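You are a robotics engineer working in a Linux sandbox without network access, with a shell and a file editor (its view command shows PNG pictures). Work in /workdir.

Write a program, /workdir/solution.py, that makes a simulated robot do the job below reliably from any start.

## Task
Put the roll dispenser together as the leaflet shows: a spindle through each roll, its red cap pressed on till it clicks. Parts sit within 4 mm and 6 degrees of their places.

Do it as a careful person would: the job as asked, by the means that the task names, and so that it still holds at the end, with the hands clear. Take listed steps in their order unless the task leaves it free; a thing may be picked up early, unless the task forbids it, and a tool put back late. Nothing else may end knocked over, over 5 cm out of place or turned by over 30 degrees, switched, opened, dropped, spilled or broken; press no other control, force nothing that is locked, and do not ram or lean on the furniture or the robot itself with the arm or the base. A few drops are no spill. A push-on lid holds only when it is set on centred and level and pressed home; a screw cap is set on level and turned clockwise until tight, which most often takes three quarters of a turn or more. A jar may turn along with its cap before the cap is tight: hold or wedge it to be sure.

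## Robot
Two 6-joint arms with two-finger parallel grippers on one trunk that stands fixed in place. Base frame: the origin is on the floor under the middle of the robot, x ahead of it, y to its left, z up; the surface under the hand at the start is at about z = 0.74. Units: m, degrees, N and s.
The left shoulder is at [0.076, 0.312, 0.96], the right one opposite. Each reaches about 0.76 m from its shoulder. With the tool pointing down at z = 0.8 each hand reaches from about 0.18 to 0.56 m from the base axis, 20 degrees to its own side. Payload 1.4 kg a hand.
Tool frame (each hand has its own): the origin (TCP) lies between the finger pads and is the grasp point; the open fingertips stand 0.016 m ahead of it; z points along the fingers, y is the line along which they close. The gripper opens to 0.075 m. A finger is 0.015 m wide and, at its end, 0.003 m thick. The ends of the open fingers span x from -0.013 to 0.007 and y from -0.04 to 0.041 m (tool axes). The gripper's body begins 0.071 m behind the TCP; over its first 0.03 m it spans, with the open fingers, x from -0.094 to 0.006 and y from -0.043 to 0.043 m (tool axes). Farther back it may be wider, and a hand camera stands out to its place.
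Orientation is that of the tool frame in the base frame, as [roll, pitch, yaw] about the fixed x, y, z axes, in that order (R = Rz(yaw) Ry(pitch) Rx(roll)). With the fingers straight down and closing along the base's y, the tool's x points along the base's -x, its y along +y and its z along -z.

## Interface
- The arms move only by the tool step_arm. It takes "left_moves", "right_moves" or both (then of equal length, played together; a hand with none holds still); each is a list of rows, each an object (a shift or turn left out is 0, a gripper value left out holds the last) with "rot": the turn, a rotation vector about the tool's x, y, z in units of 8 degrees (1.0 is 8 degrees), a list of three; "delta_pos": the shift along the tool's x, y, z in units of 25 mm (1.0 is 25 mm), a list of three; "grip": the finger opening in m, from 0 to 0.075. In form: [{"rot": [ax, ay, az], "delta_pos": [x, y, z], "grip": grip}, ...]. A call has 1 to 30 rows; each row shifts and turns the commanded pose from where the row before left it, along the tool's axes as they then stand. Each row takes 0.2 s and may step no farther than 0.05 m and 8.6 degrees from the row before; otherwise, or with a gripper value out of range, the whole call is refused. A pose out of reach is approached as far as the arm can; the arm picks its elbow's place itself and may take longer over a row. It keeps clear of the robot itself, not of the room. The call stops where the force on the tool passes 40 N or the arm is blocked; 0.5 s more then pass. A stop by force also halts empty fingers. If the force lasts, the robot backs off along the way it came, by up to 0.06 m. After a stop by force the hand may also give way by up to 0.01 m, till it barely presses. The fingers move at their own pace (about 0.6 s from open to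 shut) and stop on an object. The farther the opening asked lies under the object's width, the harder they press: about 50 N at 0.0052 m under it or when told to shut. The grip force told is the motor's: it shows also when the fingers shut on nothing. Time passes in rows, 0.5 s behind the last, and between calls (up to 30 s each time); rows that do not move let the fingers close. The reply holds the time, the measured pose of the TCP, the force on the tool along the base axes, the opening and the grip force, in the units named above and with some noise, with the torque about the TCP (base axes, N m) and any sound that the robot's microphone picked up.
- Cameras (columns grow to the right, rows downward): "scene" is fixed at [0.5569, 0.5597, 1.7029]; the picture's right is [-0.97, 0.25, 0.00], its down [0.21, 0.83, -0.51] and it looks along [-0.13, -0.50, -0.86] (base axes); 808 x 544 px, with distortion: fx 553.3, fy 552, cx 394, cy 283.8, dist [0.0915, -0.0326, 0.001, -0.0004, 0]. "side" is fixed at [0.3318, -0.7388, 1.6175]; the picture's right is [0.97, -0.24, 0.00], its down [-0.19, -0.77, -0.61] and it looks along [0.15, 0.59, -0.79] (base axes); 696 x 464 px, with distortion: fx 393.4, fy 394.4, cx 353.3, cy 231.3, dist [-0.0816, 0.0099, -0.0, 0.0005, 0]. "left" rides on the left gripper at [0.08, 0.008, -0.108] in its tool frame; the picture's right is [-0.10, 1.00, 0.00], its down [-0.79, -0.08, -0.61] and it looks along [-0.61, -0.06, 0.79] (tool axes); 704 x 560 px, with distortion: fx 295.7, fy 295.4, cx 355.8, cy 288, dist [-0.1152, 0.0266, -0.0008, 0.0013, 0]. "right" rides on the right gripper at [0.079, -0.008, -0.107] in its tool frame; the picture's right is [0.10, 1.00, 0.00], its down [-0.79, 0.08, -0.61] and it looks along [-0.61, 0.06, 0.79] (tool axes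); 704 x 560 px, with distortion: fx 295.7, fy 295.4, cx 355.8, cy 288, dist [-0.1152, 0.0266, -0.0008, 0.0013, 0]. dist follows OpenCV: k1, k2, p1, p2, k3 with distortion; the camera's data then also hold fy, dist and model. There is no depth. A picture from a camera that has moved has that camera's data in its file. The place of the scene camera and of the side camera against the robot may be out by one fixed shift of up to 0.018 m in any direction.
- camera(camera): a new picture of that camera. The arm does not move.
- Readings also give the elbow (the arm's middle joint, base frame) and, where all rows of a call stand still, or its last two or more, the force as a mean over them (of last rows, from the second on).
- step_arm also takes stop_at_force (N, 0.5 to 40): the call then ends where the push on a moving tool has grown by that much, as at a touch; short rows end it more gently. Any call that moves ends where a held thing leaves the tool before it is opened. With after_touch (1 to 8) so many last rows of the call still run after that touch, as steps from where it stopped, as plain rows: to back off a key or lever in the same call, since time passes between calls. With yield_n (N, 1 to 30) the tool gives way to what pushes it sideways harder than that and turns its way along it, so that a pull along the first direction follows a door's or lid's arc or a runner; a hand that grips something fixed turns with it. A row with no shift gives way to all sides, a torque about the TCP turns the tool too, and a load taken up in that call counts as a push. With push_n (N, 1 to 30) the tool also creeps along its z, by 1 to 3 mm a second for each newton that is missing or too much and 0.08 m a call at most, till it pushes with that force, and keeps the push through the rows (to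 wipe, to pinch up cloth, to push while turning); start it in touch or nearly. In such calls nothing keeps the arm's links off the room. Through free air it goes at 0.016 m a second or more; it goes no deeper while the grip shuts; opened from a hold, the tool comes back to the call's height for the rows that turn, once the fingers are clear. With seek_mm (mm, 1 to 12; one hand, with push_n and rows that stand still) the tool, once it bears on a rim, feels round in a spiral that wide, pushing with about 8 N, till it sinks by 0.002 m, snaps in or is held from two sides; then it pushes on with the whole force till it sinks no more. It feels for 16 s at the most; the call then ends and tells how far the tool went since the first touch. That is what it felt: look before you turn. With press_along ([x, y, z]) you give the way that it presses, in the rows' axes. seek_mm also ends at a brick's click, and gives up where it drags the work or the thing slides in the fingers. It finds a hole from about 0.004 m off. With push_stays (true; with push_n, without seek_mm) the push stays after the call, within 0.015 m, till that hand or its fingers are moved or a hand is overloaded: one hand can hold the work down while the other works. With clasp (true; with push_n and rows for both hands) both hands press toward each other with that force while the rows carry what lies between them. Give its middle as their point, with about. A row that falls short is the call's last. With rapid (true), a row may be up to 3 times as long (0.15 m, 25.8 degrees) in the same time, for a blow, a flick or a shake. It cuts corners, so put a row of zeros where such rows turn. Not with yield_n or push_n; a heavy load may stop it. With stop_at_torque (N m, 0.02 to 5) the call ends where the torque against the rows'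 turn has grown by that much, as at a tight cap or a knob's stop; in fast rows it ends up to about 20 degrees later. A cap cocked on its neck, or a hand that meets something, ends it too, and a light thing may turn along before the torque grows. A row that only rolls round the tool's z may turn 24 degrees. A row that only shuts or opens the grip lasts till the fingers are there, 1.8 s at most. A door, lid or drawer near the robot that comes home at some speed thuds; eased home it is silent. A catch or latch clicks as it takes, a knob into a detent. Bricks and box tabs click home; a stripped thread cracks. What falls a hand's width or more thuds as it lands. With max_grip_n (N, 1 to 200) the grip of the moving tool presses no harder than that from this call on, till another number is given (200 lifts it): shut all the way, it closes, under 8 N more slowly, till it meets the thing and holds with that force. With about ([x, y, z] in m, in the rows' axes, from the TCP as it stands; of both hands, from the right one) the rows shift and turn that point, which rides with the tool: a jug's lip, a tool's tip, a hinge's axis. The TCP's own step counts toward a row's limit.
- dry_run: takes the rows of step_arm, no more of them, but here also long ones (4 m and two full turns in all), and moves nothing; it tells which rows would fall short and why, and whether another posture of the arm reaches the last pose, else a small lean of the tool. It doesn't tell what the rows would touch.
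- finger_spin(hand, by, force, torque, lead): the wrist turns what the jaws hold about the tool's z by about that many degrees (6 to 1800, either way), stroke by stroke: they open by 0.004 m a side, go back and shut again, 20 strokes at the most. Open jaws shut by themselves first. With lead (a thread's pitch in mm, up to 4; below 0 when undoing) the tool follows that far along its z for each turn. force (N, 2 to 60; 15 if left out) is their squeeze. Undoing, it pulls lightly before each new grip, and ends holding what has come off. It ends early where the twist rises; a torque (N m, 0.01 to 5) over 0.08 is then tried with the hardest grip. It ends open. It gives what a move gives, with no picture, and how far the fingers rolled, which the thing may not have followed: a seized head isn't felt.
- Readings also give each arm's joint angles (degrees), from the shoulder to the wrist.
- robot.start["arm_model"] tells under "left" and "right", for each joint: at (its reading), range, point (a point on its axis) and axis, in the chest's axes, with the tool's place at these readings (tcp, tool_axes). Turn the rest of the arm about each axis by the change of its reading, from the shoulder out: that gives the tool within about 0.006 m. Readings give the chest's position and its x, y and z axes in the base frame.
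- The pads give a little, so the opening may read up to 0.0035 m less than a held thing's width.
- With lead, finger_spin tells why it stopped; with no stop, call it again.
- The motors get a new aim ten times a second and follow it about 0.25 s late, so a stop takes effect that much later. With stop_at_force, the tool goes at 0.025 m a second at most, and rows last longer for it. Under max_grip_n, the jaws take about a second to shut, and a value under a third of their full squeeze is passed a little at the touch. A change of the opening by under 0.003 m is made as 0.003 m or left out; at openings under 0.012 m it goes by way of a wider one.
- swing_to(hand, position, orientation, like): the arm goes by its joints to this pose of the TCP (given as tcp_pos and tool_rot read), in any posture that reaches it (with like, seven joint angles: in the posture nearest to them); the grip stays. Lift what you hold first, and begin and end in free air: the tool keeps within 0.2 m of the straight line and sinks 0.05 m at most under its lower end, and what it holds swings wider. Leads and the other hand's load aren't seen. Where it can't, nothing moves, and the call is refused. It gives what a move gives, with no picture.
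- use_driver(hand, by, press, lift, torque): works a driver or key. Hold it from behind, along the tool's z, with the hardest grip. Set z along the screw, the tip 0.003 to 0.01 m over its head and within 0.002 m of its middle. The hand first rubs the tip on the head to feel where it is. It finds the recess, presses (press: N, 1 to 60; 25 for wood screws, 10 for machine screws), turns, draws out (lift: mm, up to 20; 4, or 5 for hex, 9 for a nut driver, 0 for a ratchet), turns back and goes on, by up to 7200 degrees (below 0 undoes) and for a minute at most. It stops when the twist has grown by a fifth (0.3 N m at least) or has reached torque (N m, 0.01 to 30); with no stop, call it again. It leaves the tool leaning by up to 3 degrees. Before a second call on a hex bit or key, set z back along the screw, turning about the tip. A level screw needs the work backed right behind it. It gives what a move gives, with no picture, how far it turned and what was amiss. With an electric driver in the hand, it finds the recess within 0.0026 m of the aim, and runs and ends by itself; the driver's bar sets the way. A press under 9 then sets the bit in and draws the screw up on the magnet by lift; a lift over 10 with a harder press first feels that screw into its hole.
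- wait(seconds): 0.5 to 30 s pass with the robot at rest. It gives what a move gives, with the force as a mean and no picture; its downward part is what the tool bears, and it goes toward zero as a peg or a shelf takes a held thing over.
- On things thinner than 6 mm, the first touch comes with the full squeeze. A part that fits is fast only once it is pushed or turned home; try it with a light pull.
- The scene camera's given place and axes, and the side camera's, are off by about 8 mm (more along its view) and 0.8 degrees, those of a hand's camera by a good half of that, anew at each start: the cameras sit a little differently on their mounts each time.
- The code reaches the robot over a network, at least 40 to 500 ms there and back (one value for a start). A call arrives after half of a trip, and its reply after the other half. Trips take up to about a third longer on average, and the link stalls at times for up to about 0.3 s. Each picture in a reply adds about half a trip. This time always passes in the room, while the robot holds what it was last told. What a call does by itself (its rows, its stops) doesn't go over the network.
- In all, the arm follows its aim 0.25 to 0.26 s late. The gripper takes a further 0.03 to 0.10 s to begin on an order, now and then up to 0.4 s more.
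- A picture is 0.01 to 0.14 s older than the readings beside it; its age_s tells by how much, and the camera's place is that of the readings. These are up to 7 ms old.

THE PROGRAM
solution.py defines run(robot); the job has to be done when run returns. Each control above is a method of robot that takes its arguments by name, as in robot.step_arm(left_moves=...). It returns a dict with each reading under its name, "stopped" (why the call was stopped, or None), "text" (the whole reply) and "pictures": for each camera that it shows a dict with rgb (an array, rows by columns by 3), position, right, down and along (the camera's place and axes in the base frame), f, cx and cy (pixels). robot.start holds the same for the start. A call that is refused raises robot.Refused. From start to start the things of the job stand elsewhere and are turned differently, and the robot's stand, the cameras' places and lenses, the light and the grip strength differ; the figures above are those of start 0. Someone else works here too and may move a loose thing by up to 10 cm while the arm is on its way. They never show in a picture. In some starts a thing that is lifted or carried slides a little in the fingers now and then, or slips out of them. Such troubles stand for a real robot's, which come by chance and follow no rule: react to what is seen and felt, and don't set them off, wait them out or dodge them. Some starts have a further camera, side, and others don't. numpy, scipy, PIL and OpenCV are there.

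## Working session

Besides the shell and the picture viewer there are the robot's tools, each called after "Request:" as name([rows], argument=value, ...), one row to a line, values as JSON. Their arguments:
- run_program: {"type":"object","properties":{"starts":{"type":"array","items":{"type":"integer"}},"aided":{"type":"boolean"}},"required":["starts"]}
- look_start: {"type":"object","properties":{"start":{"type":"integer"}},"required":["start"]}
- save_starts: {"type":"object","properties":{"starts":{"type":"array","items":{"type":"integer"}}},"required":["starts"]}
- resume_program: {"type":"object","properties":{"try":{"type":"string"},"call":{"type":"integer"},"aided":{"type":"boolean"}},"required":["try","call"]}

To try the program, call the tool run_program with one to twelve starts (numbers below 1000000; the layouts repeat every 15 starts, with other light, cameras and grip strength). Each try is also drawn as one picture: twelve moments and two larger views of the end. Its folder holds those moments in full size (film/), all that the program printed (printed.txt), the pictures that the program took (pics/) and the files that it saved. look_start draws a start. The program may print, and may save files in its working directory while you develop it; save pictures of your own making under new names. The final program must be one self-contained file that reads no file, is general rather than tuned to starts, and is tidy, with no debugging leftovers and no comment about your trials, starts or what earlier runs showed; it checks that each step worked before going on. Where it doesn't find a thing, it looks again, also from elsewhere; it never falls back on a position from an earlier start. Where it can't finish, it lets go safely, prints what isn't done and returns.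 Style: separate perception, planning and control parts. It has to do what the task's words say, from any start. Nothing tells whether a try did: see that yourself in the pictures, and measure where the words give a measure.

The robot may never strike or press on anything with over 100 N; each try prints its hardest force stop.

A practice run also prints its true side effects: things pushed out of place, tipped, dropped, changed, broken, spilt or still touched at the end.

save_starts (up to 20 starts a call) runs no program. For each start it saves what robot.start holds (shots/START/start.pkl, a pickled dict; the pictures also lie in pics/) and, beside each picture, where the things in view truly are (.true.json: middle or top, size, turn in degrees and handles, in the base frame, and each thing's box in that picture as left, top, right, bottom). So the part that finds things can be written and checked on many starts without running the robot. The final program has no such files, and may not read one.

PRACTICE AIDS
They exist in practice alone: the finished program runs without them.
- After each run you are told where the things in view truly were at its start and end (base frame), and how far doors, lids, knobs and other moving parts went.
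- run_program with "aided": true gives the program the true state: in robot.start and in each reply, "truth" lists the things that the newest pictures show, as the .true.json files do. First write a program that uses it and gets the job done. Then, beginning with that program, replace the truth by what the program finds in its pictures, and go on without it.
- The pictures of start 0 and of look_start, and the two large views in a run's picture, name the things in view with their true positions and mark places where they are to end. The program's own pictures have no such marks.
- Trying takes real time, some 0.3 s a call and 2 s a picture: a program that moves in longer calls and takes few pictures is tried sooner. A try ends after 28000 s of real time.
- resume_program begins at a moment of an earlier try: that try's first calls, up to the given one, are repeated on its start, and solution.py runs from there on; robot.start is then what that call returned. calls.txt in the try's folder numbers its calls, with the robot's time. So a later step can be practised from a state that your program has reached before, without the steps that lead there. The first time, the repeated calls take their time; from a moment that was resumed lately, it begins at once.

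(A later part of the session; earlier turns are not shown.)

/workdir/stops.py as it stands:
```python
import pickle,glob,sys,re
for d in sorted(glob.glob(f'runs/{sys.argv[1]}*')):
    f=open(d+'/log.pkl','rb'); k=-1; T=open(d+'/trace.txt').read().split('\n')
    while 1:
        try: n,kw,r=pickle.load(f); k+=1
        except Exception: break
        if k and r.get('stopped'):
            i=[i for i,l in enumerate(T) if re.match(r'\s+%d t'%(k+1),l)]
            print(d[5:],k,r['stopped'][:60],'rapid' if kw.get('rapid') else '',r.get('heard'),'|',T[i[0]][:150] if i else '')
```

Request:
run_program(starts=[165,166,167,168,169,170,171,172,173,174,175,176], aided=true)

```text
start 165: the program ran to its end; ended at 515 s after 376 calls; force stops 0; side effects: none; picture: runs/039_start165/film.png
truly, at the start (base frame, m): dispenser frame middle [0.329, 0.037, 0.769], turned -177.0 degrees; baking paper refill middle [0.369, 0.314, 0.762], turned -93.0 degrees; cling film refill middle [0.723, 0.286, 0.762], turned 14.0 degrees; food bag refill middle [0.569, -0.042, 0.762], turned 27.0 degrees; spindle middle [0.414, -0.312, 0.761], turned 3.0 degrees; spindle middle [0.474, -0.309, 0.761], turned 3.0 degrees; spindle middle [0.534, -0.306, 0.761], turned 3.0 degrees; guide bar middle [0.509, -0.533, 0.751], turned 171.0 degrees; end cap middle [0.521, 0.275, 0.754], turned 19.0 degrees; end cap middle [0.437, 0.347, 0.754], turned -22.0 degrees; end cap middle [0.567, 0.385, 0.754], turned -16.0 degrees; spindle rest middle [0.473, -0.298, 0.752], turned -87.0 degrees; foil sample middle [0.298, -0.799, 0.751], turned -2.0 degrees
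truly, at the end (base frame, m): dispenser frame middle [0.403, 0.033, 0.769], turned -85.0 degrees; baking paper refill middle [0.36, 0.03, 0.776], turned 95.0 degrees; cling film refill middle [0.42, 0.034, 0.776], turned -85.0 degrees; food bag refill middle [0.478, 0.04, 0.776], turned 95.0 degrees; spindle middle [0.36, 0.023, 0.776], turned 6.0 degrees; spindle middle [0.42, 0.03, 0.776], turned 5.0 degrees; spindle middle [0.479, 0.036, 0.776], turned 5.0 degrees; guide bar middle [0.315, 0.024, 0.765], turned -85.0 degrees; end cap middle [0.467, 0.166, 0.776], turned 5.0 degrees; end cap middle [0.347, 0.154, 0.776], turned 6.0 degrees; end cap middle [0.408, 0.161, 0.776], turned 5.0 degrees; spindle rest middle [0.472, -0.253, 0.752], turned -85.0 degrees; foil sample middle [0.298, -0.799, 0.751], turned -2.0 degrees
The dispenser is put together.

start 166: the program ran to its end; ended at 627 s after 400 calls; force stops 0; side effects: none; picture: runs/039_start166/film.png
truly, at the start (base frame, m): dispenser frame middle [0.512, 0.25, 0.769], turned -85.0 degrees; baking paper refill middle [0.25, 0.682, 0.762], turned -90.0 degrees; cling film refill middle [0.271, 0.342, 0.762], turned 72.0 degrees; food bag refill middle [0.561, 0.514, 0.762], turned -73.0 degrees; spindle middle [0.299, -0.072, 0.761], turned 32.0 degrees; spindle middle [0.35, -0.04, 0.761], turned 32.0 degrees; spindle middle [0.401, -0.008, 0.761], turned 32.0 degrees; guide bar middle [0.511, -0.253, 0.751], turned -14.0 degrees; end cap middle [0.378, 0.642, 0.754], turned 11.0 degrees; end cap middle [0.5, 0.701, 0.754], turned -4.0 degrees; end cap middle [0.444, 0.674, 0.754], turned -19.0 degrees; spindle rest middle [0.344, -0.031, 0.752], turned -58.0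 degrees
truly, at the end (base frame, m): dispenser frame middle [0.457, 0.305, 0.769], turned -107.0 degrees; baking paper refill middle [0.416, 0.319, 0.776], turned 73.0 degrees; cling film refill middle [0.473, 0.3, 0.776], turned -107.0 degrees; food bag refill middle [0.531, 0.284, 0.776], turned 73.0 degrees; spindle middle [0.528, 0.279, 0.776], turned 163.0 degrees; spindle middle [0.471, 0.295, 0.776], turned 163.0 degrees; spindle middle [0.413, 0.314, 0.776], turned -17.0 degrees; guide bar middle [0.372, 0.331, 0.765], turned 73.0 degrees; end cap middle [0.452, 0.439, 0.776], turned -17.0 degrees; end cap middle [0.51, 0.42, 0.776], turned 163.0 degrees; end cap middle [0.567, 0.404, 0.776], turned 163.0 degrees; foil sample middle [0.248, -0.549, 0.751], turned -2.0 degrees; paper sample middle [0.423, -0.554, 0.751], turned 3.0 degrees; sample box inner wall middle [0.338, -0.669, 0.741], turned to -0.0 degrees (shut 90.0, open 0.0); sample box wall top middle [0.338, -0.7, 0.741], turned to -0.0 degrees (shut 90.0, open 0.0); sample box front wall middle [0.338, -0.731, 0.741], turned to -0.0 degrees (shut 90.0, open 0.0)
truly, parts that move: sample box inner wall turns from 90 (shut) to 0 (open) degrees: -0 at the start, -0 to -0 on the way, -0 at the end; sample box front wall turns from 90 (shut) to 0 (open) degrees: -0 at the start, -0 to -0 on the way, -0 at the end; sample box right front ear turns from 90 (shut) to 0 (open) degrees: -0 at the start, -0 to -0 on the way, -0 at the end; sample box wall top turns from 90 (shut) to 0 (open) degrees: -0 at the start, -0 to -0 on the way, -0 at the end
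The dispenser is put together.

start 167: the program ran to its end; ended at 468 s after 349 calls; force stops 0; side effects: none; picture: runs/039_start167/film.png
truly, at the start (base frame, m): dispenser frame middle [0.553, -0.029, 0.769], turned -92.0 degrees; baking paper refill middle [0.525, 0.208, 0.762], turned -81.0 degrees; cling film refill middle [0.623, 0.236, 0.762], turned -83.0 degrees; food bag refill middle [0.371, 0.251, 0.762], turned -165.0 degrees; spindle middle [0.435, -0.303, 0.761], turned -9.0 degrees; spindle middle [0.494, -0.312, 0.761], turned -9.0 degrees; spindle middle [0.554, -0.322, 0.761], turned -9.0 degrees; guide bar middle [0.625, -0.56, 0.751], turned -145.0 degrees; end cap middle [0.426, 0.34, 0.754], turned -4.0 degrees; end cap middle [0.352, 0.467, 0.754], turned 13.0 degrees; end cap middle [0.479, 0.381, 0.754], turned -37.0 degrees; spindle rest middle [0.496, -0.301, 0.752], turned -99.0 degrees; red label screen middle [0.457, 0.775, 0.746], turned -85.0 degrees
truly, at the end (base frame, m): dispenser frame middle [0.363, 0.044, 0.769], turned -86.0 degrees; baking paper refill middle [0.32, 0.041, 0.776], turned -86.0 degrees; cling film refill middle [0.38, 0.047, 0.776], turned 94.0 degrees; food bag refill middle [0.439, 0.051, 0.776], turned 94.0 degrees; spindle middle [0.379, 0.041, 0.776], turned 4.0 degrees; spindle middle [0.319, 0.037, 0.776], turned 4.0 degrees; spindle middle [0.439, 0.045, 0.776], turned 4.0 degrees; guide bar middle [0.274, 0.039, 0.765], turned -86.0 degrees; end cap middle [0.37, 0.172, 0.776], turned 4.0 degrees; end cap middle [0.311, 0.168, 0.776], turned 4.0 degrees; end cap middle [0.43, 0.176, 0.776], turned 4.0 degrees; spindle rest middle [0.496, -0.301, 0.752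], turned -99.0 degrees; foil sample middle [0.298, -0.799, 0.751], turned -2.0 degrees
truly, parts that move: sample box inner wall turns from 90 (shut) to 0 (open) degrees: -0 at the start, -0 to -0 on the way, -0 at the end; sample box left front ear turns from 90 (shut) to 0 (open) degrees: -0 at the start, -0 to -0 on the way, -0 at the end
The dispenser is put together.

start 168: the program ran to its end; ended at 786 s after 494 calls; force stops 0; side effects: none; picture: runs/039_start168/film.png
truly, at the start (base frame, m): dispenser frame middle [0.506, 0.087, 0.769], turned -82.0 degrees; baking paper refill middle [0.491, 0.339, 0.762], turned -90.0 degrees; cling film refill middle [0.724, 0.385, 0.762], turned 4.0 degrees; food bag refill middle [0.351, 0.334, 0.762], turned 161.0 degrees; spindle middle [0.437, -0.209, 0.761], turned 2.0 degrees; spindle middle [0.497, -0.207, 0.761], turned 2.0 degrees; spindle middle [0.557, -0.205, 0.761], turned 2.0 degrees; guide bar middle [0.723, -0.259, 0.751], turned -79.0 degrees; end cap middle [0.44, 0.494, 0.754], turned -30.0 degrees; end cap middle [0.472, 0.552, 0.754], turned 35.0 degrees; end cap middle [0.603, 0.529, 0.754], turned -7.0 degrees; spindle rest middle [0.496, -0.196, 0.752], turned -88.0 degrees; foil sample middle [0.298, -0.699, 0.751], turned -2.0 degrees; paper sample middle [0.473, -0.704, 0.751], turned 3.0 degrees
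truly, at the end (base frame, m): dispenser frame middle [0.357, 0.123, 0.769], turned -82.0 degrees; baking paper refill middle [0.313, 0.118, 0.776], turned 97.0 degrees; cling film refill middle [0.373, 0.125, 0.776], turned -83.0 degrees; food bag refill middle [0.432, 0.133, 0.776], turned 97.0 degrees; spindle middle [0.374, 0.121, 0.776], turned -172.0 degrees; spindle middle [0.434, 0.129, 0.776], turned 8.0 degrees; spindle middle [0.314, 0.113, 0.776], turned 8.0 degrees; guide bar middle [0.269, 0.112, 0.765], turned -82.0 degrees; end cap middle [0.416, 0.259, 0.776], turned 8.0 degrees; end cap middle [0.356, 0.251, 0.776], turned 8.0 degrees; end cap middle [0.297, 0.243, 0.776], turned -172.0 degrees; foil sample middle [0.298, -0.699, 0.751], turned -2.0 degrees; spindle rest middle [0.497, -0.196, 0.752], turned -87.0 degrees; paper sample middle [0.473, -0.704, 0.751], turned 3.0 degrees
truly, parts that move: sample box inner wall turns from 90 (shut) to 0 (open) degrees: -0 at the start, -0 to -0 on the way, -0 at the end; sample box wall top turns from 90 (shut) to 0 (open) degrees: -0 at the start, -0 to -0 on the way, -0 at the end
Setback Trouble('the green roll is no longer in the left hand') call 38
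Setback Trouble('the guide bar does not go onto its pegs') call 415
Setback Trouble('the bar is no longer in the right hand') call 435
The dispenser is put together.

start 169: the program ran to its end; ended at 573 s after 321 calls; force stops 0; side effects: none; picture: runs/039_start169/film.png
truly, at the start (base frame, m): dispenser frame middle [0.493, -0.258, 0.769], turned -93.0 degrees; baking paper refill middle [0.507, -0.023, 0.762], turned -89.0 degrees; cling film refill middle [0.711, 0.067, 0.762], turned -25.0 degrees; food bag refill middle [0.256, -0.202, 0.762], turned -96.0 degrees; spindle middle [0.441, -0.524, 0.761], turned -4.0 degrees; spindle middle [0.501, -0.528, 0.761], turned -4.0 degrees; spindle middle [0.561, -0.532, 0.761], turned -4.0 degrees; guide bar middle [0.291, -0.575, 0.751], turned -58.0 degrees; end cap middle [0.324, 0.133, 0.754], turned 26.0 degrees; end cap middle [0.359, 0.228, 0.754], turned 25.0 degrees; end cap middle [0.458, 0.16, 0.754], turned 2.0 degrees; spindle rest middle [0.501, -0.517, 0.752], turned -94.0 degrees
truly, at the end (base frame, m): dispenser frame middle [0.345, -0.237, 0.769], turned -113.0 degrees; baking paper refill middle [0.304, -0.221, 0.776], turned -113.0 degrees; cling film refill middle [0.359, -0.243, 0.776], turned -114.0 degrees; food bag refill middle [0.414, -0.267, 0.776], turned -113.0 degrees; spindle middle [0.413, -0.271, 0.776], turned -23.0 degrees; spindle middle [0.358, -0.247, 0.776], turned -23.0 degrees; spindle middle [0.303, -0.223, 0.776], turned -23.0 degrees; guide bar middle [0.264, -0.201, 0.765], turned 66.0 degrees; end cap middle [0.355, -0.103, 0.776], turned -23.0 degrees; end cap middle [0.41, -0.127, 0.776], turned -23.0 degrees; end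 cap middle [0.465, -0.15, 0.776], turned -23.0 degrees; red label screen middle [0.407, 0.525, 0.746], turned -85.0 degrees; yellow label screen middle [0.492, 0.547, 0.746], turned -93.0 degrees; spindle rest middle [0.502, -0.517, 0.752], turned -94.0 degrees
The dispenser is put together.

start 170: the program ran to its end; ended at 697 s after 470 calls; force stops 0; side effects: none; picture: runs/039_start170/film.png
truly, at the start (base frame, m): dispenser frame middle [0.359, -0.227, 0.769], turned 93.0 degrees; baking paper refill middle [0.553, -0.114, 0.762], turned -92.0 degrees; cling film refill middle [0.62, -0.061, 0.762], turned -91.0 degrees; food bag refill middle [0.466, 0.202, 0.762], turned -178.0 degrees; spindle middle [0.351, -0.517, 0.761], turned -24.0 degrees; spindle middle [0.406, -0.541, 0.761], turned -24.0 degrees; spindle middle [0.461, -0.566, 0.761], turned -24.0 degrees; guide bar middle [0.542, -0.806, 0.751], turned 177.0 degrees; end cap middle [0.345, 0.057, 0.754], turned -23.0 degrees; end cap middle [0.445, 0.137, 0.754], turned 17.0 degrees; end cap middle [0.571, 0.088, 0.754], turned -6.0 degrees; red label screen middle [0.457, 0.475, 0.746], turned -85.0 degrees; spindle rest middle [0.41, -0.531, 0.752], turned -114.0 degrees; yellow label screen middle [0.542, 0.497, 0.746], turned -93.0 degrees
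truly, at the end (base frame, m): dispenser frame middle [0.345, -0.175, 0.769], turned -77.0 degrees; baking paper refill middle [0.302, -0.184, 0.776], turned -77.0 degrees; cling film refill middle [0.361, -0.172, 0.776], turned 103.0 degrees; food bag refill middle [0.42, -0.157, 0.776], turned 103.0 degrees; spindle middle [0.363, -0.177, 0.776], turned 13.0 degrees; spindle middle [0.303, -0.189, 0.776], turned 13.0 degrees; spindle middle [0.42, -0.162, 0.776], turned -168.0 degrees; guide bar middle [0.258, -0.194, 0.765], turned -77.0 degrees; end cap middle [0.275, -0.061, 0.776], turned 13.0 degrees; end cap middle [0.334, -0.049, 0.776], turned 13.0 degrees; end cap middle [0.392, -0.034, 0.776], turned 12.0 degrees; spindle rest middle [0.411, -0.531, 0.752], turned -114.0 degrees; red label screen middle [0.457, 0.475, 0.746], turned -85.0 degrees; yellow label screen middle [0.542, 0.497, 0.746], turned -93.0 degrees
Setback Trouble('the spindle 1 does not line up with the frame') call 148
The dispenser is put together.

start 171: the program ran to its end; ended at 298 s after 216 calls; force stops 0; side effects: none; picture: runs/039_start171/film.png
truly, at the start (base frame, m): dispenser frame middle [0.53, 0.171, 0.769], turned -94.0 degrees; baking paper refill middle [0.519, 0.413, 0.762], turned -86.0 degrees; cling film refill middle [0.676, 0.454, 0.762], turned -53.0 degrees; food bag refill middle [0.32, 0.315, 0.762], turned 86.0 degrees; spindle middle [0.401, -0.125, 0.761], turned 8.0 degrees; spindle middle [0.461, -0.117, 0.761], turned 8.0 degrees; spindle middle [0.52, -0.109, 0.761], turned 8.0 degrees; guide bar middle [0.643, -0.167, 0.751], turned -91.0 degrees; end cap middle [0.321, 0.555, 0.754], turned -22.0 degrees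; end cap middle [0.321, 0.619, 0.754], turned 15.0 degrees; end cap middle [0.5, 0.619, 0.754], turned 30.0 degrees; foil sample middle [0.298, -0.599, 0.751], turned -2.0 degrees; paper sample middle [0.473, -0.604, 0.751], turned 3.0 degrees; spindle rest middle [0.459, -0.106, 0.752], turned -82.0 degrees; sample box inner wall middle [0.388, -0.719, 0.741], turned to -0.0 degrees (shut 90.0, open 0.0); sample box wall top middle [0.388, -0.75, 0.741], turned to -0.0 degrees (shut 90.0, open 0.0)
truly, at the end (base frame, m): dispenser frame middle [0.486, 0.127, 0.769], turned -82.0 degrees; baking paper refill middle [0.442, 0.123, 0.776], turned -82.0 degrees; cling film refill middle [0.501, 0.13, 0.776], turned -82.0 degrees; food bag refill middle [0.562, 0.138, 0.776], turned -82.0 degrees; spindle middle [0.401, -0.125, 0.761], turned 8.0 degrees; spindle middle [0.461, -0.125, 0.761], turned 8.0 degrees; spindle middle [0.52, -0.116, 0.761], turned -170.0 degrees; guide bar middle [0.643, -0.167, 0.751], turned -91.0 degrees; end cap middle [0.321, 0.555, 0.754], turned -22.0 degrees; end cap middle [0.321, 0.619, 0.754], turned 15.0 degrees; end cap middle [0.5, 0.619, 0.754], turned 30.0 degrees; foil sample middle [0.298, -0.599, 0.751], turned -2.0 degrees; paper sample middle [0.473, -0.604, 0.751], turned 3.0 degrees; sample box inner wall middle [0.388, -0.719, 0.741], turned to -0.0 degrees (shut 90.0, open 0.0); sample box wall top middle [0.388, -0.75, 0.741], turned to -0.0 degrees (shut 90.0, open 0.0); sample box right front ear middle [0.251, -0.782, 0.741], turned to -0.0 degrees (shut 90.0, open 0.0)
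truly, parts that move: sample box inner wall turns from 90 (shut) to 0 (open) degrees: -0 at the start, -0 to -0 on the way, -0 at the end; sample box wall top turns from 90 (shut) to 0 (open) degrees: -0 at the start, -0 to -0 on the way, -0 at the end; sample box right front ear turns from 90 (shut) to 0 (open) degrees: -0 at the start, -0 to -0 on the way, -0 at the end
Setback Trouble('the rest is nowhere to be seen') call 29
Setback Trouble('the spindle 1 is nowhere to be seen') call 119
Setback Trouble('the spindle 1 is nowhere to be seen') call 137
Setback Trouble('the spindle 1 is nowhere to be seen') call 155
Setback Trouble('the spindle 1 is nowhere to be seen') call 173
Setback Trouble('the spindle 1 is nowhere to be seen') call 191
Setback Trouble('the spindle 1 is nowhere to be seen') call 209
Not done: fitting spindle 1, fitting spindle 2, fitting spindle 3, fitting cap 1, fitting cap 2, fitting cap 3, fitting the guide bar

start 172: the program ran to its end; ended at 610 s after 366 calls; force stops 0; side effects: none; picture: runs/039_start172/film.png
truly, at the start (base frame, m): dispenser frame middle [0.534, 0.027, 0.769], turned -89.0 degrees; baking paper refill middle [0.553, 0.294, 0.762], turned -73.0 degrees; cling film refill middle [0.713, 0.355, 0.762], turned 105.0 degrees; food bag refill middle [0.419, 0.291, 0.762], turned -111.0 degrees; spindle middle [0.45, -0.252, 0.761], turned 2.0 degrees; spindle middle [0.51, -0.25, 0.761], turned 2.0 degrees; spindle middle [0.57, -0.248, 0.761], turned 2.0 degrees; guide bar middle [0.426, -0.439, 0.751], turned -4.0 degrees; end cap middle [0.39, 0.435, 0.754], turned -7.0 degrees; end cap middle [0.443, 0.444, 0.754], turned 10.0 degrees; end cap middle [0.611, 0.448, 0.754],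 turned 16.0 degrees; spindle rest middle [0.509, -0.239, 0.752], turned -88.0 degrees; foil sample middle [0.348, -0.749, 0.751], turned -2.0 degrees
truly, at the end (base frame, m): dispenser frame middle [0.416, 0.102, 0.769], turned -77.0 degrees; baking paper refill middle [0.373, 0.094, 0.776], turned 103.0 degrees; cling film refill middle [0.432, 0.106, 0.776], turned -78.0 degrees; food bag refill middle [0.49, 0.12, 0.776], turned 102.0 degrees; spindle middle [0.374, 0.089, 0.776], turned 13.0 degrees; spindle middle [0.433, 0.102, 0.776], turned 13.0 degrees; spindle middle [0.491, 0.115, 0.776], turned 13.0 degrees; guide bar middle [0.329, 0.082, 0.765], turned 102.0 degrees; end cap middle [0.404, 0.23, 0.776], turned 13.0 degrees; end cap middle [0.463, 0.243, 0.776], turned 13.0 degrees; end cap middle [0.346, 0.217, 0.776], turned 13.0 degrees; spindle rest middle [0.508, -0.238, 0.752], turned -88.0 degrees; foil sample middle [0.348, -0.749, 0.751], turned -2.0 degrees
truly, parts that move: sample box inner wall turns from 90 (shut) to 0 (open) degrees: -0 at the start, -0 to -0 on the way, -0 at the end
The dispenser is put together.

start 173: the program ran to its end; ended at 779 s after 521 calls; force stops 0; side effects: none; picture: runs/039_start173/film.png
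truly, at the start (base frame, m): dispenser frame middle [0.545, 0.224, 0.769], turned 93.0 degrees; baking paper refill middle [0.258, 0.46, 0.762], turned -85.0 degrees; cling film refill middle [0.637, 0.514, 0.762], turned 4.0 degrees; food bag refill middle [0.358, 0.303, 0.762], turned -103.0 degrees; spindle middle [0.383, -0.034, 0.761], turned -31.0 degrees; spindle middle [0.435, -0.065, 0.761], turned -31.0 degrees; spindle middle [0.486, -0.096, 0.761], turned -31.0 degrees; guide bar middle [0.635, -0.317, 0.751], turned 23.0 degrees; end cap middle [0.514, 0.628, 0.754], turned -15.0 degrees; end cap middle [0.452, 0.619, 0.754], turned 19.0 degrees; end cap middle [0.398, 0.606, 0.754], turned 23.0 degrees; spindle rest middle [0.44, -0.055, 0.752], turned -121.0 degrees
truly, at the end (base frame, m): dispenser frame middle [0.41, 0.301, 0.769], turned -95.0 degrees; baking paper refill middle [0.366, 0.306, 0.776], turned 85.0 degrees; cling film refill middle [0.426, 0.301, 0.776], turned 85.0 degrees; food bag refill middle [0.485, 0.296, 0.776], turned 85.0 degrees; spindle middle [0.366, 0.301, 0.776], turned -5.0 degrees; spindle middle [0.426, 0.295, 0.776], turned 175.0 degrees; spindle middle [0.486, 0.29, 0.776], turned -5.0 degrees; guide bar middle [0.321, 0.309, 0.765], turned 85.0 degrees; end cap middle [0.378, 0.431, 0.776], turned -5.0 degrees; end cap middle [0.498, 0.421, 0.776], turned -5.0 degrees; end cap middle [0.438, 0.426, 0.776], turned -5.0 degrees; foil sample middle [0.298, -0.599, 0.751], turned -2.0 degrees; paper sample middle [0.473, -0.604, 0.751], turned 3.0 degrees; sample box inner wall middle [0.388, -0.719, 0.741], turned to -0.0 degrees (shut 90.0, open 0.0); sample box wall top middle [0.388, -0.75, 0.741],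 turned to -0.0 degrees (shut 90.0, open 0.0); sample box right front ear middle [0.251, -0.782, 0.741], turned to -0.0 degrees (shut 90.0, open 0.0)
truly, parts that move: sample box inner wall turns from 90 (shut) to 0 (open) degrees: -0 at the start, -0 to -0 on the way, -0 at the end; sample box wall top turns from 90 (shut) to 0 (open) degrees: -0 at the start, -0 to -0 on the way, -0 at the end; sample box right front ear turns from 90 (shut) to 0 (open) degrees: -0 at the start, -0 to -0 on the way, -0 at the end
Setback Trouble('the right hand did not get hold of the spindle 3') call 287
Setback Trouble('the right hand did not get hold of the spindle 3') call 300
Setback Trouble('the right hand did not get hold of the spindle 3') call 312
The dispenser is put together.

start 174: the program ran to its end; ended at 516 s after 356 calls; force stops 0; side effects: none; picture: runs/039_start174/film.png
truly, at the start (base frame, m): dispenser frame middle [0.503, 0.091, 0.769], turned -80.0 degrees; baking paper refill middle [0.57, 0.525, 0.762], turned -92.0 degrees; cling film refill middle [0.647, 0.355, 0.762], turned -95.0 degrees; food bag refill middle [0.327, 0.338, 0.762], turned 147.0 degrees; spindle middle [0.514, -0.192, 0.761], turned -2.0 degrees; spindle middle [0.574, -0.194, 0.761], turned -2.0 degrees; spindle middle [0.634, -0.196, 0.761], turned -2.0 degrees; guide bar middle [0.474, -0.378, 0.751], turned 168.0 degrees; end cap middle [0.469, 0.365, 0.754], turned 0.0 degrees; end cap middle [0.51, 0.578, 0.754], turned -19.0 degrees; end cap middle [0.508, 0.444, 0.754], turned 32.0 degrees; foil sample middle [0.298, -0.699, 0.751], turned -2.0 degrees; paper sample middle [0.473, -0.704, 0.751], turned 3.0 degrees; spindle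 rest middle [0.574, -0.183, 0.752], turned -92.0 degrees
truly, at the end (base frame, m): dispenser frame middle [0.38, 0.127, 0.769], turned -102.0 degrees; baking paper refill middle [0.338, 0.137, 0.776], turned -102.0 degrees; cling film refill middle [0.396, 0.125, 0.776], turned 78.0 degrees; food bag refill middle [0.454, 0.111, 0.776], turned -102.0 degrees; spindle middle [0.395, 0.12, 0.776], turned -12.0 degrees; spindle middle [0.337, 0.132, 0.776], turned -12.0 degrees; spindle middle [0.454, 0.107, 0.776], turned -12.0 degrees; guide bar middle [0.294, 0.146, 0.765], turned -102.0 degrees; end cap middle [0.481, 0.235, 0.776], turned -12.0 degrees; end cap middle [0.422, 0.248, 0.776], turned 168.0 degrees; end cap middle [0.364, 0.26, 0.776], turned -12.0 degrees; foil sample middle [0.298, -0.699, 0.751], turned -2.0 degrees; paper sample middle [0.473, -0.704, 0.751], turned 3.0 degrees
The dispenser is put together.

start 175: the program ran to its end; ended at 781 s after 550 calls; force stops 0; side effects: none; picture: runs/039_start175/film.png
truly, at the start (base frame, m): dispenser frame middle [0.453, 0.291, 0.769], turned -1.0 degrees; baking paper refill middle [0.514, 0.548, 0.762], turned -84.0 degrees; cling film refill middle [0.685, 0.565, 0.762], turned 178.0 degrees; food bag refill middle [0.371, 0.569, 0.762], turned 38.0 degrees; spindle middle [0.331, 0.006, 0.761], turned -15.0 degrees; spindle middle [0.389, -0.01, 0.761], turned -15.0 degrees; spindle middle [0.447, -0.025, 0.761], turned -15.0 degrees; guide bar middle [0.616, -0.249, 0.751], turned -17.0 degrees; end cap middle [0.331, 0.69, 0.754], turned 30.0 degrees; end cap middle [0.521, 0.765, 0.754], turned -18.0 degrees; end cap middle [0.597, 0.634, 0.754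], turned -19.0 degrees; spindle rest middle [0.391, 0.001, 0.752], turned -105.0 degrees
truly, at the end (base frame, m): dispenser frame middle [0.352, 0.343, 0.769], turned -90.0 degrees; baking paper refill middle [0.308, 0.343, 0.776], turned 90.0 degrees; cling film refill middle [0.368, 0.342, 0.776], turned -90.0 degrees; food bag refill middle [0.428, 0.344, 0.776], turned -90.0 degrees; spindle middle [0.309, 0.338, 0.776], turned 0.0 degrees; spindle middle [0.369, 0.339, 0.777], turned 5.0 degrees; spindle middle [0.429, 0.339, 0.777], turned 177.0 degrees; guide bar middle [0.264, 0.343, 0.765], turned -90.0 degrees; end cap middle [0.428, 0.47, 0.776], turned 2.0 degrees; end cap middle [0.308, 0.469, 0.776], turned 0.0 degrees; end cap middle [0.368, 0.47, 0.776], turned -178.0 degrees; foil sample middle [0.298, -0.499, 0.751], turned -2.0 degrees; paper sample middle [0.473, -0.504, 0.751], turned 3.0 degrees; sample box inner wall middle [0.388, -0.619, 0.741], turned to -0.0 degrees (shut 90.0, open 0.0); sample box right front ear middle [0.251, -0.682, 0.741], turned to -0.0 degrees (shut 90.0, open 0.0); sample box wall top middle [0.388, -0.65, 0.741], turned to -0.0 degrees (shut 90.0, open 0.0)
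truly, parts that move: sample box inner wall turns from 90 (shut) to 0 (open) degrees: -0 at the start, -0 to -0 on the way, -0 at the end; sample box wall top turns from 90 (shut) to 0 (open) degrees: -0 at the start, -0 to -0 on the way, -0 at the end; sample box right front ear turns from 90 (shut) to 0 (open) degrees: -0 at the start, -0 to -0 on the way, -0 at the end; sample box front wall turns from 90 (shut) to 0 (open) degrees: -0 at the start, -0 to -0 on the way, -0 at the end; sample box left front ear turns from 90 (shut) to 0 (open) degrees: -0 at the start, -0 to -0 on the way, -0 at the end
Setback Trouble('the white roll is no longer in the left hand') call 58
The dispenser is put together.

start 176: the program ran to its end; ended at 561 s after 389 calls; force stops 0; side effects: none; picture: runs/039_start176/film.png
truly, at the start (base frame, m): dispenser frame middle [0.528, -0.159, 0.769], turned -87.0 degrees; baking paper refill middle [0.482, 0.08, 0.762], turned -84.0 degrees; cling film refill middle [0.633, 0.162, 0.762], turned 90.0 degrees; food bag refill middle [0.335, -0.189, 0.762], turned 77.0 degrees; spindle middle [0.506, -0.433, 0.761], turned 3.0 degrees; spindle middle [0.566, -0.43, 0.761], turned 3.0 degrees; spindle middle [0.626, -0.427, 0.761], turned 3.0 degrees; guide bar middle [0.6, -0.674, 0.751], turned 161.0 degrees; end cap middle [0.375, 0.197, 0.754], turned -29.0 degrees; end cap middle [0.39, 0.294, 0.754], turned 37.0 degrees; end cap middle [0.384, 0.1, 0.754], turned 1.0 degrees; red label screen middle [0.457, 0.625, 0.746], turned -85.0 degrees; spindle rest middle [0.565, -0.419, 0.752], turned -87.0 degrees; yellow label screen middle [0.542, 0.647, 0.746], turned -93.0 degrees
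truly, at the end (base frame, m): dispenser frame middle [0.334, -0.195, 0.769], turned -102.0 degrees; baking paper refill middle [0.292, -0.186, 0.776], turned -102.0 degrees; cling film refill middle [0.35, -0.197, 0.776], turned 78.0 degrees; food bag refill middle [0.407, -0.21, 0.776], turned 78.0 degrees; spindle middle [0.348, -0.203, 0.776], turned -12.0 degrees; spindle middle [0.407, -0.215, 0.776], turned -12.0 degrees; spindle middle [0.29, -0.19, 0.776], turned -12.0 degrees; guide bar middle [0.247, -0.175, 0.765], turned -103.0 degrees; end cap middle [0.435, -0.087, 0.776], turned -12.0 degrees; end cap middle [0.317, -0.061, 0.776], turned -12.0 degrees; end cap middle [0.376, -0.075, 0.776], turned -12.0 degrees; spindle rest middle [0.566, -0.419, 0.752], turned -87.0 degrees
truly, parts that move: sample box inner wall turns from 90 (shut) to 0 (open) degrees: -0 at the start, -0 to -0 on the way, -0 at the end
The dispenser is put together.
```

```bash
cd /workdir && python3 chk.py 039; python3 stops.py 039; head -60 runs/039_start171/trace.txt | cut -c1-260
```

```text
039_start165 n 10 worst 1.9 | baki -1.1,0.9 | clin 0.6,1.0 | food 0.1,-0.7 | spin 1.9,0.3 | spin 0.6,0.6 | spin 0.2,-0.1 | bar 0.7,0.5 | cap 0.6,0.2 | cap 1.3,-0.4 | cap 0.0,1.0
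039_start166 n 10 worst 2.2 | baki -1.2,0.7 | clin 0.0,0.8 | food -2.0,0.9 | spin -0.3,-0.5 | spin 1.4,0.3 | spin 0.5,-0.7 | bar 0.5,0.1 | cap 0.6,-0.7 | cap 1.4,0.3 | cap -0.3,-0.5
039_start167 n 10 worst 2.2 | baki 0.2,0.9 | clin -1.9,1.2 | food -2.0,0.3 | spin 0.0,-0.2 | spin 0.1,-0.4 | spin 0.0,-0.1 | bar -0.9,-0.1 | cap -0.3,-0.6 | cap -0.2,0.3 | cap -0.3,-0.4
039_start168 n 10 worst 1.2 | baki -1.0,-0.3 | clin 0.2,0.1 | food 0.2,-0.3 | spin 0.3,0.6 | spin 0.4,1.1 | spin 0.1,0.0 | bar -1.0,0.3 | cap 0.2,0.8 | cap 0.0,0.2 | cap 0.0,0.7
039_start169 n 10 worst 1.6 | baki 1.6,0.0 | clin -0.0,-0.8 | food 0.2,-0.8 | spin 0.2,-0.1 | spin 0.0,-0.1 | spin -0.2,-0.1 | bar -0.9,0.4 | cap 0.0,0.0 | cap 0.2,0.0 | cap -0.5,-0.4
039_start170 n 10 worst 2.2 | baki -0.5,0.1 | clin 0.5,0.3 | food -1.3,1.1 | spin 1.8,1.1 | spin 0.6,-0.0 | spin -0.5,0.0 | bar -0.3,-0.1 | cap 0.6,0.3 | cap 1.6,0.5 | cap -0.5,0.4
039_start171 n 10 worst 386.9 | baki -1.8,-0.1 | clin -1.0,-0.7 | food -1.0,0.8 | spin 234.7,-73.2 z-15 | spin 242.6,-13.7 z-15 | spin 241.4,-14.0 z-15 yaw2 | bar 312.0,206.3 z-14 yaw-9 | cap -318.9,-63.7 z-22 yaw-30 | cap -382.3,-55.4 z-22 yaw7 | cap -359.0,2.1 z-22 yaw22
039_start172 n 10 worst 1.6 | baki -1.5,0.3 | clin -0.4,0.5 | food -1.6,0.1 | spin -0.4,0.2 | spin -0.3,0.6 | spin -0.5,0.0 | bar 0.7,-0.3 | cap -0.6,-0.0 | cap -0.5,0.4 | cap -0.4,0.6
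039_start173 n 10 worst 2.1 | baki -1.0,-0.3 | clin -1.5,-0.1 | food -1.9,-0.9 | spin 0.0,0.2 | spin 0.5,0.5 | spin 0.0,0.7 | bar 0.2,-0.4 | cap 0.5,0.2 | cap -0.5,0.7 | cap -0.0,0.5
039_start174 n 10 worst 1.4 | baki -1.1,0.8 | clin -1.3,0.1 | food 0.4,-0.3 | spin -0.2,0.1 | spin -0.0,0.9 | spin 0.3,0.5 | bar -0.8,0.9 | cap 0.5,0.5 | cap -0.1,0.1 | cap 0.2,0.9
039_start175 n 10 worst 1.5 | baki -0.3,0.0 | clin 1.1,-0.0 | food -0.4,0.0 | spin 0.7,1.0 | spin 0.1,1.0 yaw5 | spin 0.6,1.0 yaw-3 | bar -0.7,1.0 | cap 0.6,1.0 yaw2 | cap 0.7,1.0 | cap 0.1,1.0 yaw2
039_start176 n 10 worst 1.6 | baki 0.1,1.0 | clin -1.4,0.1 | food -0.7,-1.5 | spin 0.9,-0.6 | spin 0.2,-0.4 | spin 0.4,-0.1 | bar -1.2,-0.3 | cap 0.1,-0.0 | cap -0.4,-0.9 | cap 0.8,-0.2
039_start168 37 stopped in row 5 (left hand): the held thing left the tool;   None |   38 t73 fetch>lift>line L n5 at[353 331 828] F[1 0 0] w0.0 lead[0 0 0 0 0 0] push0   
039_start168 434 stopped in row 13 (right hand): the held thing left the tool  None |   435 t683 line_up>go>travel R n25 at[308 -57 859] F[0 0 0] w0.0 lead[0 0 0 0 0 0] push0   
039_start174 304 stopped in row 2 (right hand): the arm was blocked; the comm  snap |   305 t441 push_on>press>exert L n2 at[435 247 779] F[2 5 5] w27.0 lead[0 0 0 0 0 0] push0 on frame [-123.6   16.8   34.2] [57.3 -0.2  0.4]  
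039_start175 57 stopped in row 5 (left hand): the held thing left the tool;   None |   58 t97 carry>lift>line L n5 at[624 564 828] F[4 2 0] w0.0 lead[0 0 0 0 0 0] push0   
039_start175 437 stopped in row 2 (right hand): the arm was blocked; the comm  snap |   438 t626 push_on>press>exert L n2 at[371 468 781] F[0 4 6] w26.7 lead[0 0 0 0 0 0] push0 on frame [-123.5   17.4   33.1] [57.3 -0.4  0.6]  
  1 t10 park>retire>travel L n2 at[271 422 970] F[2 0 0] w75.0 lead[0 0 0 0 0 0] push0   
  2 t11 park>retire>travel R n2 at[ 271 -420  970] F[-1  0  0] w75.0 lead[0 0 0 0 0 1] push0   
3 LOOK scene by look_from_afar 0.6s frame:8,-3,0/-1 green:9,2,0/-1 white:14,-3,0/-1 brown:12,-1,0/-1 c2:13,3,0/-1 c3:16,1,0/3
4 LOOK side by look_from_afar 0.8s frame:8,-3,0/-1 green:9,2,0/-1 white:14,-3,0/-1 brown:12,-1,0/-1 c3:15,1,0/2
  5 t14 survey>go>travel R n3 at[ 358 -359  950] F[-1  2  0] w75.0 lead[0 0 0 0 0 0] push0   
6 LOOK right by survey 1.3s frame:10,-2,1/-1 white:16,-2,0/-1
  7 t17 survey>go>travel R n7 at[ 400 -121  932] F[0 0 1] w75.0 lead[0 0 0 0 0 0] push0   
8 LOOK right by survey 0.8s frame:17,0,1/-1 white:22,1,0/-1 brown:20,2,0/-1
  9 t19 survey>go>travel L n3 at[359 362 951] F[0 0 1] w75.0 lead[0 0 0 0 0 0] push0   
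10 LOOK left by survey 1.0s frame:18,0,1/-1 green:18,4,0/-1 white:23,0,0/-1 brown:21,1,0/-1 c1:22,6,0/0 c2:21,5,0/0 c3:24,4,0/2
  11 t23 park>retire>travel R n10 at[ 271 -422  967] F[ 1 -1  0] w75.0 lead[0 0 0 1 0 0] push0   
  12 t25 survey>go>travel L n7 at[399 121 930] F[-1  1  1] w75.0 lead[0 0 0 0 0 1] push0   
13 LOOK left by survey 1.1s frame:21,-4,1/-1 green:22,1,0/-1 brown:25,-2,0/-1 c3:28,0,0/2
  14 t28 park>retire>travel L n9 at[273 419 970] F[0 0 0] w75.0 lead[ 0  0  0  0  0 -1] push0   
15 LOOK scene by look_from_afar 0.7s frame:21,-4,1/-1 green:22,1,0/-1 white:27,-4,0/-1 brown:25,-2,0/-1 c2:26,2,0/0 c3:28,0,0/2
16 LOOK side by look_from_afar 0.6s frame:21,-4,1/-1 green:22,1,0/-1 white:27,-4,0/-1 brown:25,-2,0/-1 c3:28,0,0/2
17 LOOK scene by <genexpr> 0.6s frame:21,-4,1/-1 green:22,1,0/-1 white:27,-4,0/-1 brown:25,-2,0/-1 c2:26,2,0/0 c3:28,0,0/2 ['MISSED', 'rest']
18 LOOK side by <genexpr> 0.5s frame:21,-4,1/-1 green:22,1,0/-1 white:27,-4,0/-1 brown:25,-3,0/-1 c3:28,0,0/2 ['MISSED', 'rest']
19 LOOK scene by look_from_afar 0.6s frame:21,-4,1/-1 green:22,1,0/-1 white:27,-4,0/-1 brown:25,-3,0/-1 c2:26,2,0/0 c3:28,0,0/2
20 LOOK side by look_from_afar 0.7s frame:21,-4,1/-1 green:22,1,0/-1 white:27,-4,0/-1 brown:25,-3,0/-1 c3:28,0,0/2
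  21 t34 survey>go>travel R n3 at[ 358 -364  948] F[-2  0 -2] w75.0 lead[ 1  0  0  0  0 -1] push0   
22 LOOK right by survey 1.3s frame:21,-4,1/-1 white:27,-4,0/-1
  23 t37 survey>go>travel R n7 at[ 398 -119  930] F[-3  0  0] w75.0 lead[0 0 0 0 0 0] push0   
24 LOOK right by survey 1.1s frame:21,-4,1/-1 white:27,-4,0/-1 brown:25,-3,0/-1
  25 t40 survey>go>travel L n3 at[359 361 952] F[2 1 1] w75.0 lead[ 0  0  1 -1  0  1] push0   
26 LOOK left by survey 1.0s frame:21,-4,1/-1 green:23,0,0/-1 white:27,-4,0/-1 brown:25,-2,0/-1 c1:27,3,-1/0 c2:26,2,0/0 c3:28,0,0/1
  27 t43 park>retire>travel R n9 at[ 270 -418  970] F[-1  1 -1] w75.0 lead[0 0 0 0 0 1] push0   
  28 t45 survey>go>travel L n7 at[399 119 930] F[0 0 0] w75.0 lead[0 0 0 0 0 0] push0   
29 LOOK left by survey 1.4s frame:22,-4,1/-1 green:23,0,0/-1 brown:26,-3,0/-1 c3:29,0,0/1
TROUBLE Trouble('the rest is nowhere to be seen') ['attempt', 'begin', 'need', 'find']
==== place_frame() after call 29 t45
==== place_frame() after call 29 t45
  30 t53 approach>go>travel L n6 at[545 277 848] F[0 1 2] w29.5 lead[ 0  0  1 -1  0  0] push0   
31 LOOK left by confirm 0.6s frame:20,-4,1/-1 white:26,-3,-1/-1 brown:24,-2,0/-1
  32 t55 close_in>descend>line L n3 at[544 277 809] F[-2  0  1] w29.5 lead[0 0 0 0 0 0] push0   
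  33 t56 close_in>descend>line L n3 at[550 277 779] F[-1  0  1] w29.5 lead[0 0 0 0 0 0] push0   
  34 t57 descend>settle>line L n1 at[552 277 779] F[6 0 0] w29.5 lead[0 0 0 0 0 0] push0   
  35 t58 descend>settle>line L n1 at[552 277 779] F[ 1 -1  0] w29.5 lead[ 0 -1  0  0  0  0] push0   
  36 t59 take>close_in>grip L n1 at[552 277 780] F[-4  1  0] w7.7 lead[0 0 0 0 0 0] push0   
  37 t60 place_frame>slide_frame>exert L n2 at[553 276 784] F[  2   0 -10] w7.7 lead[0 0 0 0 0 0] push8   
  38 t63 place_frame>slide_frame>line L n9 at[487 233 785] F[ 4  3 -5] w7.7 lead[ 0  0  1  0 -2 -1] push8   
  39 t63 slide_frame>settle>line L n1 at[482 229 783] F[ 4  3 -8] w8.1 lead[ 0  0  1  1 -3 -3] push8   
  40 t64 place_frame>slide_frame>exert L n2 at[480 228 778] F[-1  5  0] w7.7 lead[ 0  0  0  1 -3 -2] push0   
  41 t65 place_frame>slide_frame>line L n1 at[482 229 779] F[ 1  1 -3] w7.7 lead[0 0 0 0 0 0] push0   
  42 t66 slide_frame>let_go>grip L n1 at[482 229 779] F[ 0 -1 -1] w29.8 lead[0 0 0 0 0 0] push0   
  43 t68 let_go>back_off>line L n5 at[470 229 841] F[ 0  1 -2] w29.8 lead[0 0 0 0 0 0] push0   
44 LOOK left by confirm 0.7s frame:19,-4,0/-1 white:26,-4,-1/-1 brown:23,-3,0/-1
==== seat_roll(0,) after call 44 t68
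  45 t72 approach>go>travel L n14 at[339 299 838] F[-1  1  1] w58.0 lead[0 0 0 0 0 0] push0   
46 RETAKE left 0.6s
48 LOOK left by confirm 1.3s frame:19,-3,0/-1 green:23,0,0/-1 brown:24,-3,0/-1
  49 t78 approach>go>travel L n3 at[316 368 835] F[-1  0  0] w58.0 lead[0 0 0 0 0 0] push0   
50 LOOK left by confirm 0.6s frame:19,-3,0/-1 green:23,0,0/-1 brown:24,-3,0/-1
  51 t80 close_in>descend>line L n3 at[318 369 801] F[1 0 2] w58.0 lead[0 0 0 0 0 0] push0   
  52 t81 close_in>descend>line L n3 at[316 368 770] F[0 0 1] w58.0 lead[0 0 0 0 0 0] push0   
  53 t83 take>close_in>grip L n1 at[316 369 769] F[-1  0  3] w43.7 lead[0 0 0 0 0 0] push0   
  54 t85 fetch>lift>line L n5 at[315 370 828] F[ 0  0 -3] w43.7 lead[0 0 0 0 0 0] push0   
  55 t90 line_up>go>travel L n22 at[574 150 835] F[-5  2 -1] w43.7 lead[ 0  1 -1  0  0  0] push0 on frame [-92.2  72.4  88.9] [87.8 71.9 87.2]  
56 LOOK left by line_up 0.8s frame:20,-3,0/-1 green:22,-4,1/-1
  57 t92 go>settle>line L n2 at[581 146 834] F[-6  2 -2] w43.7 lead[ 0  0  0 -1  0  0] push0 on frame [-88.8  77.2  87. ] [91.2 77.6 86.7]  
```

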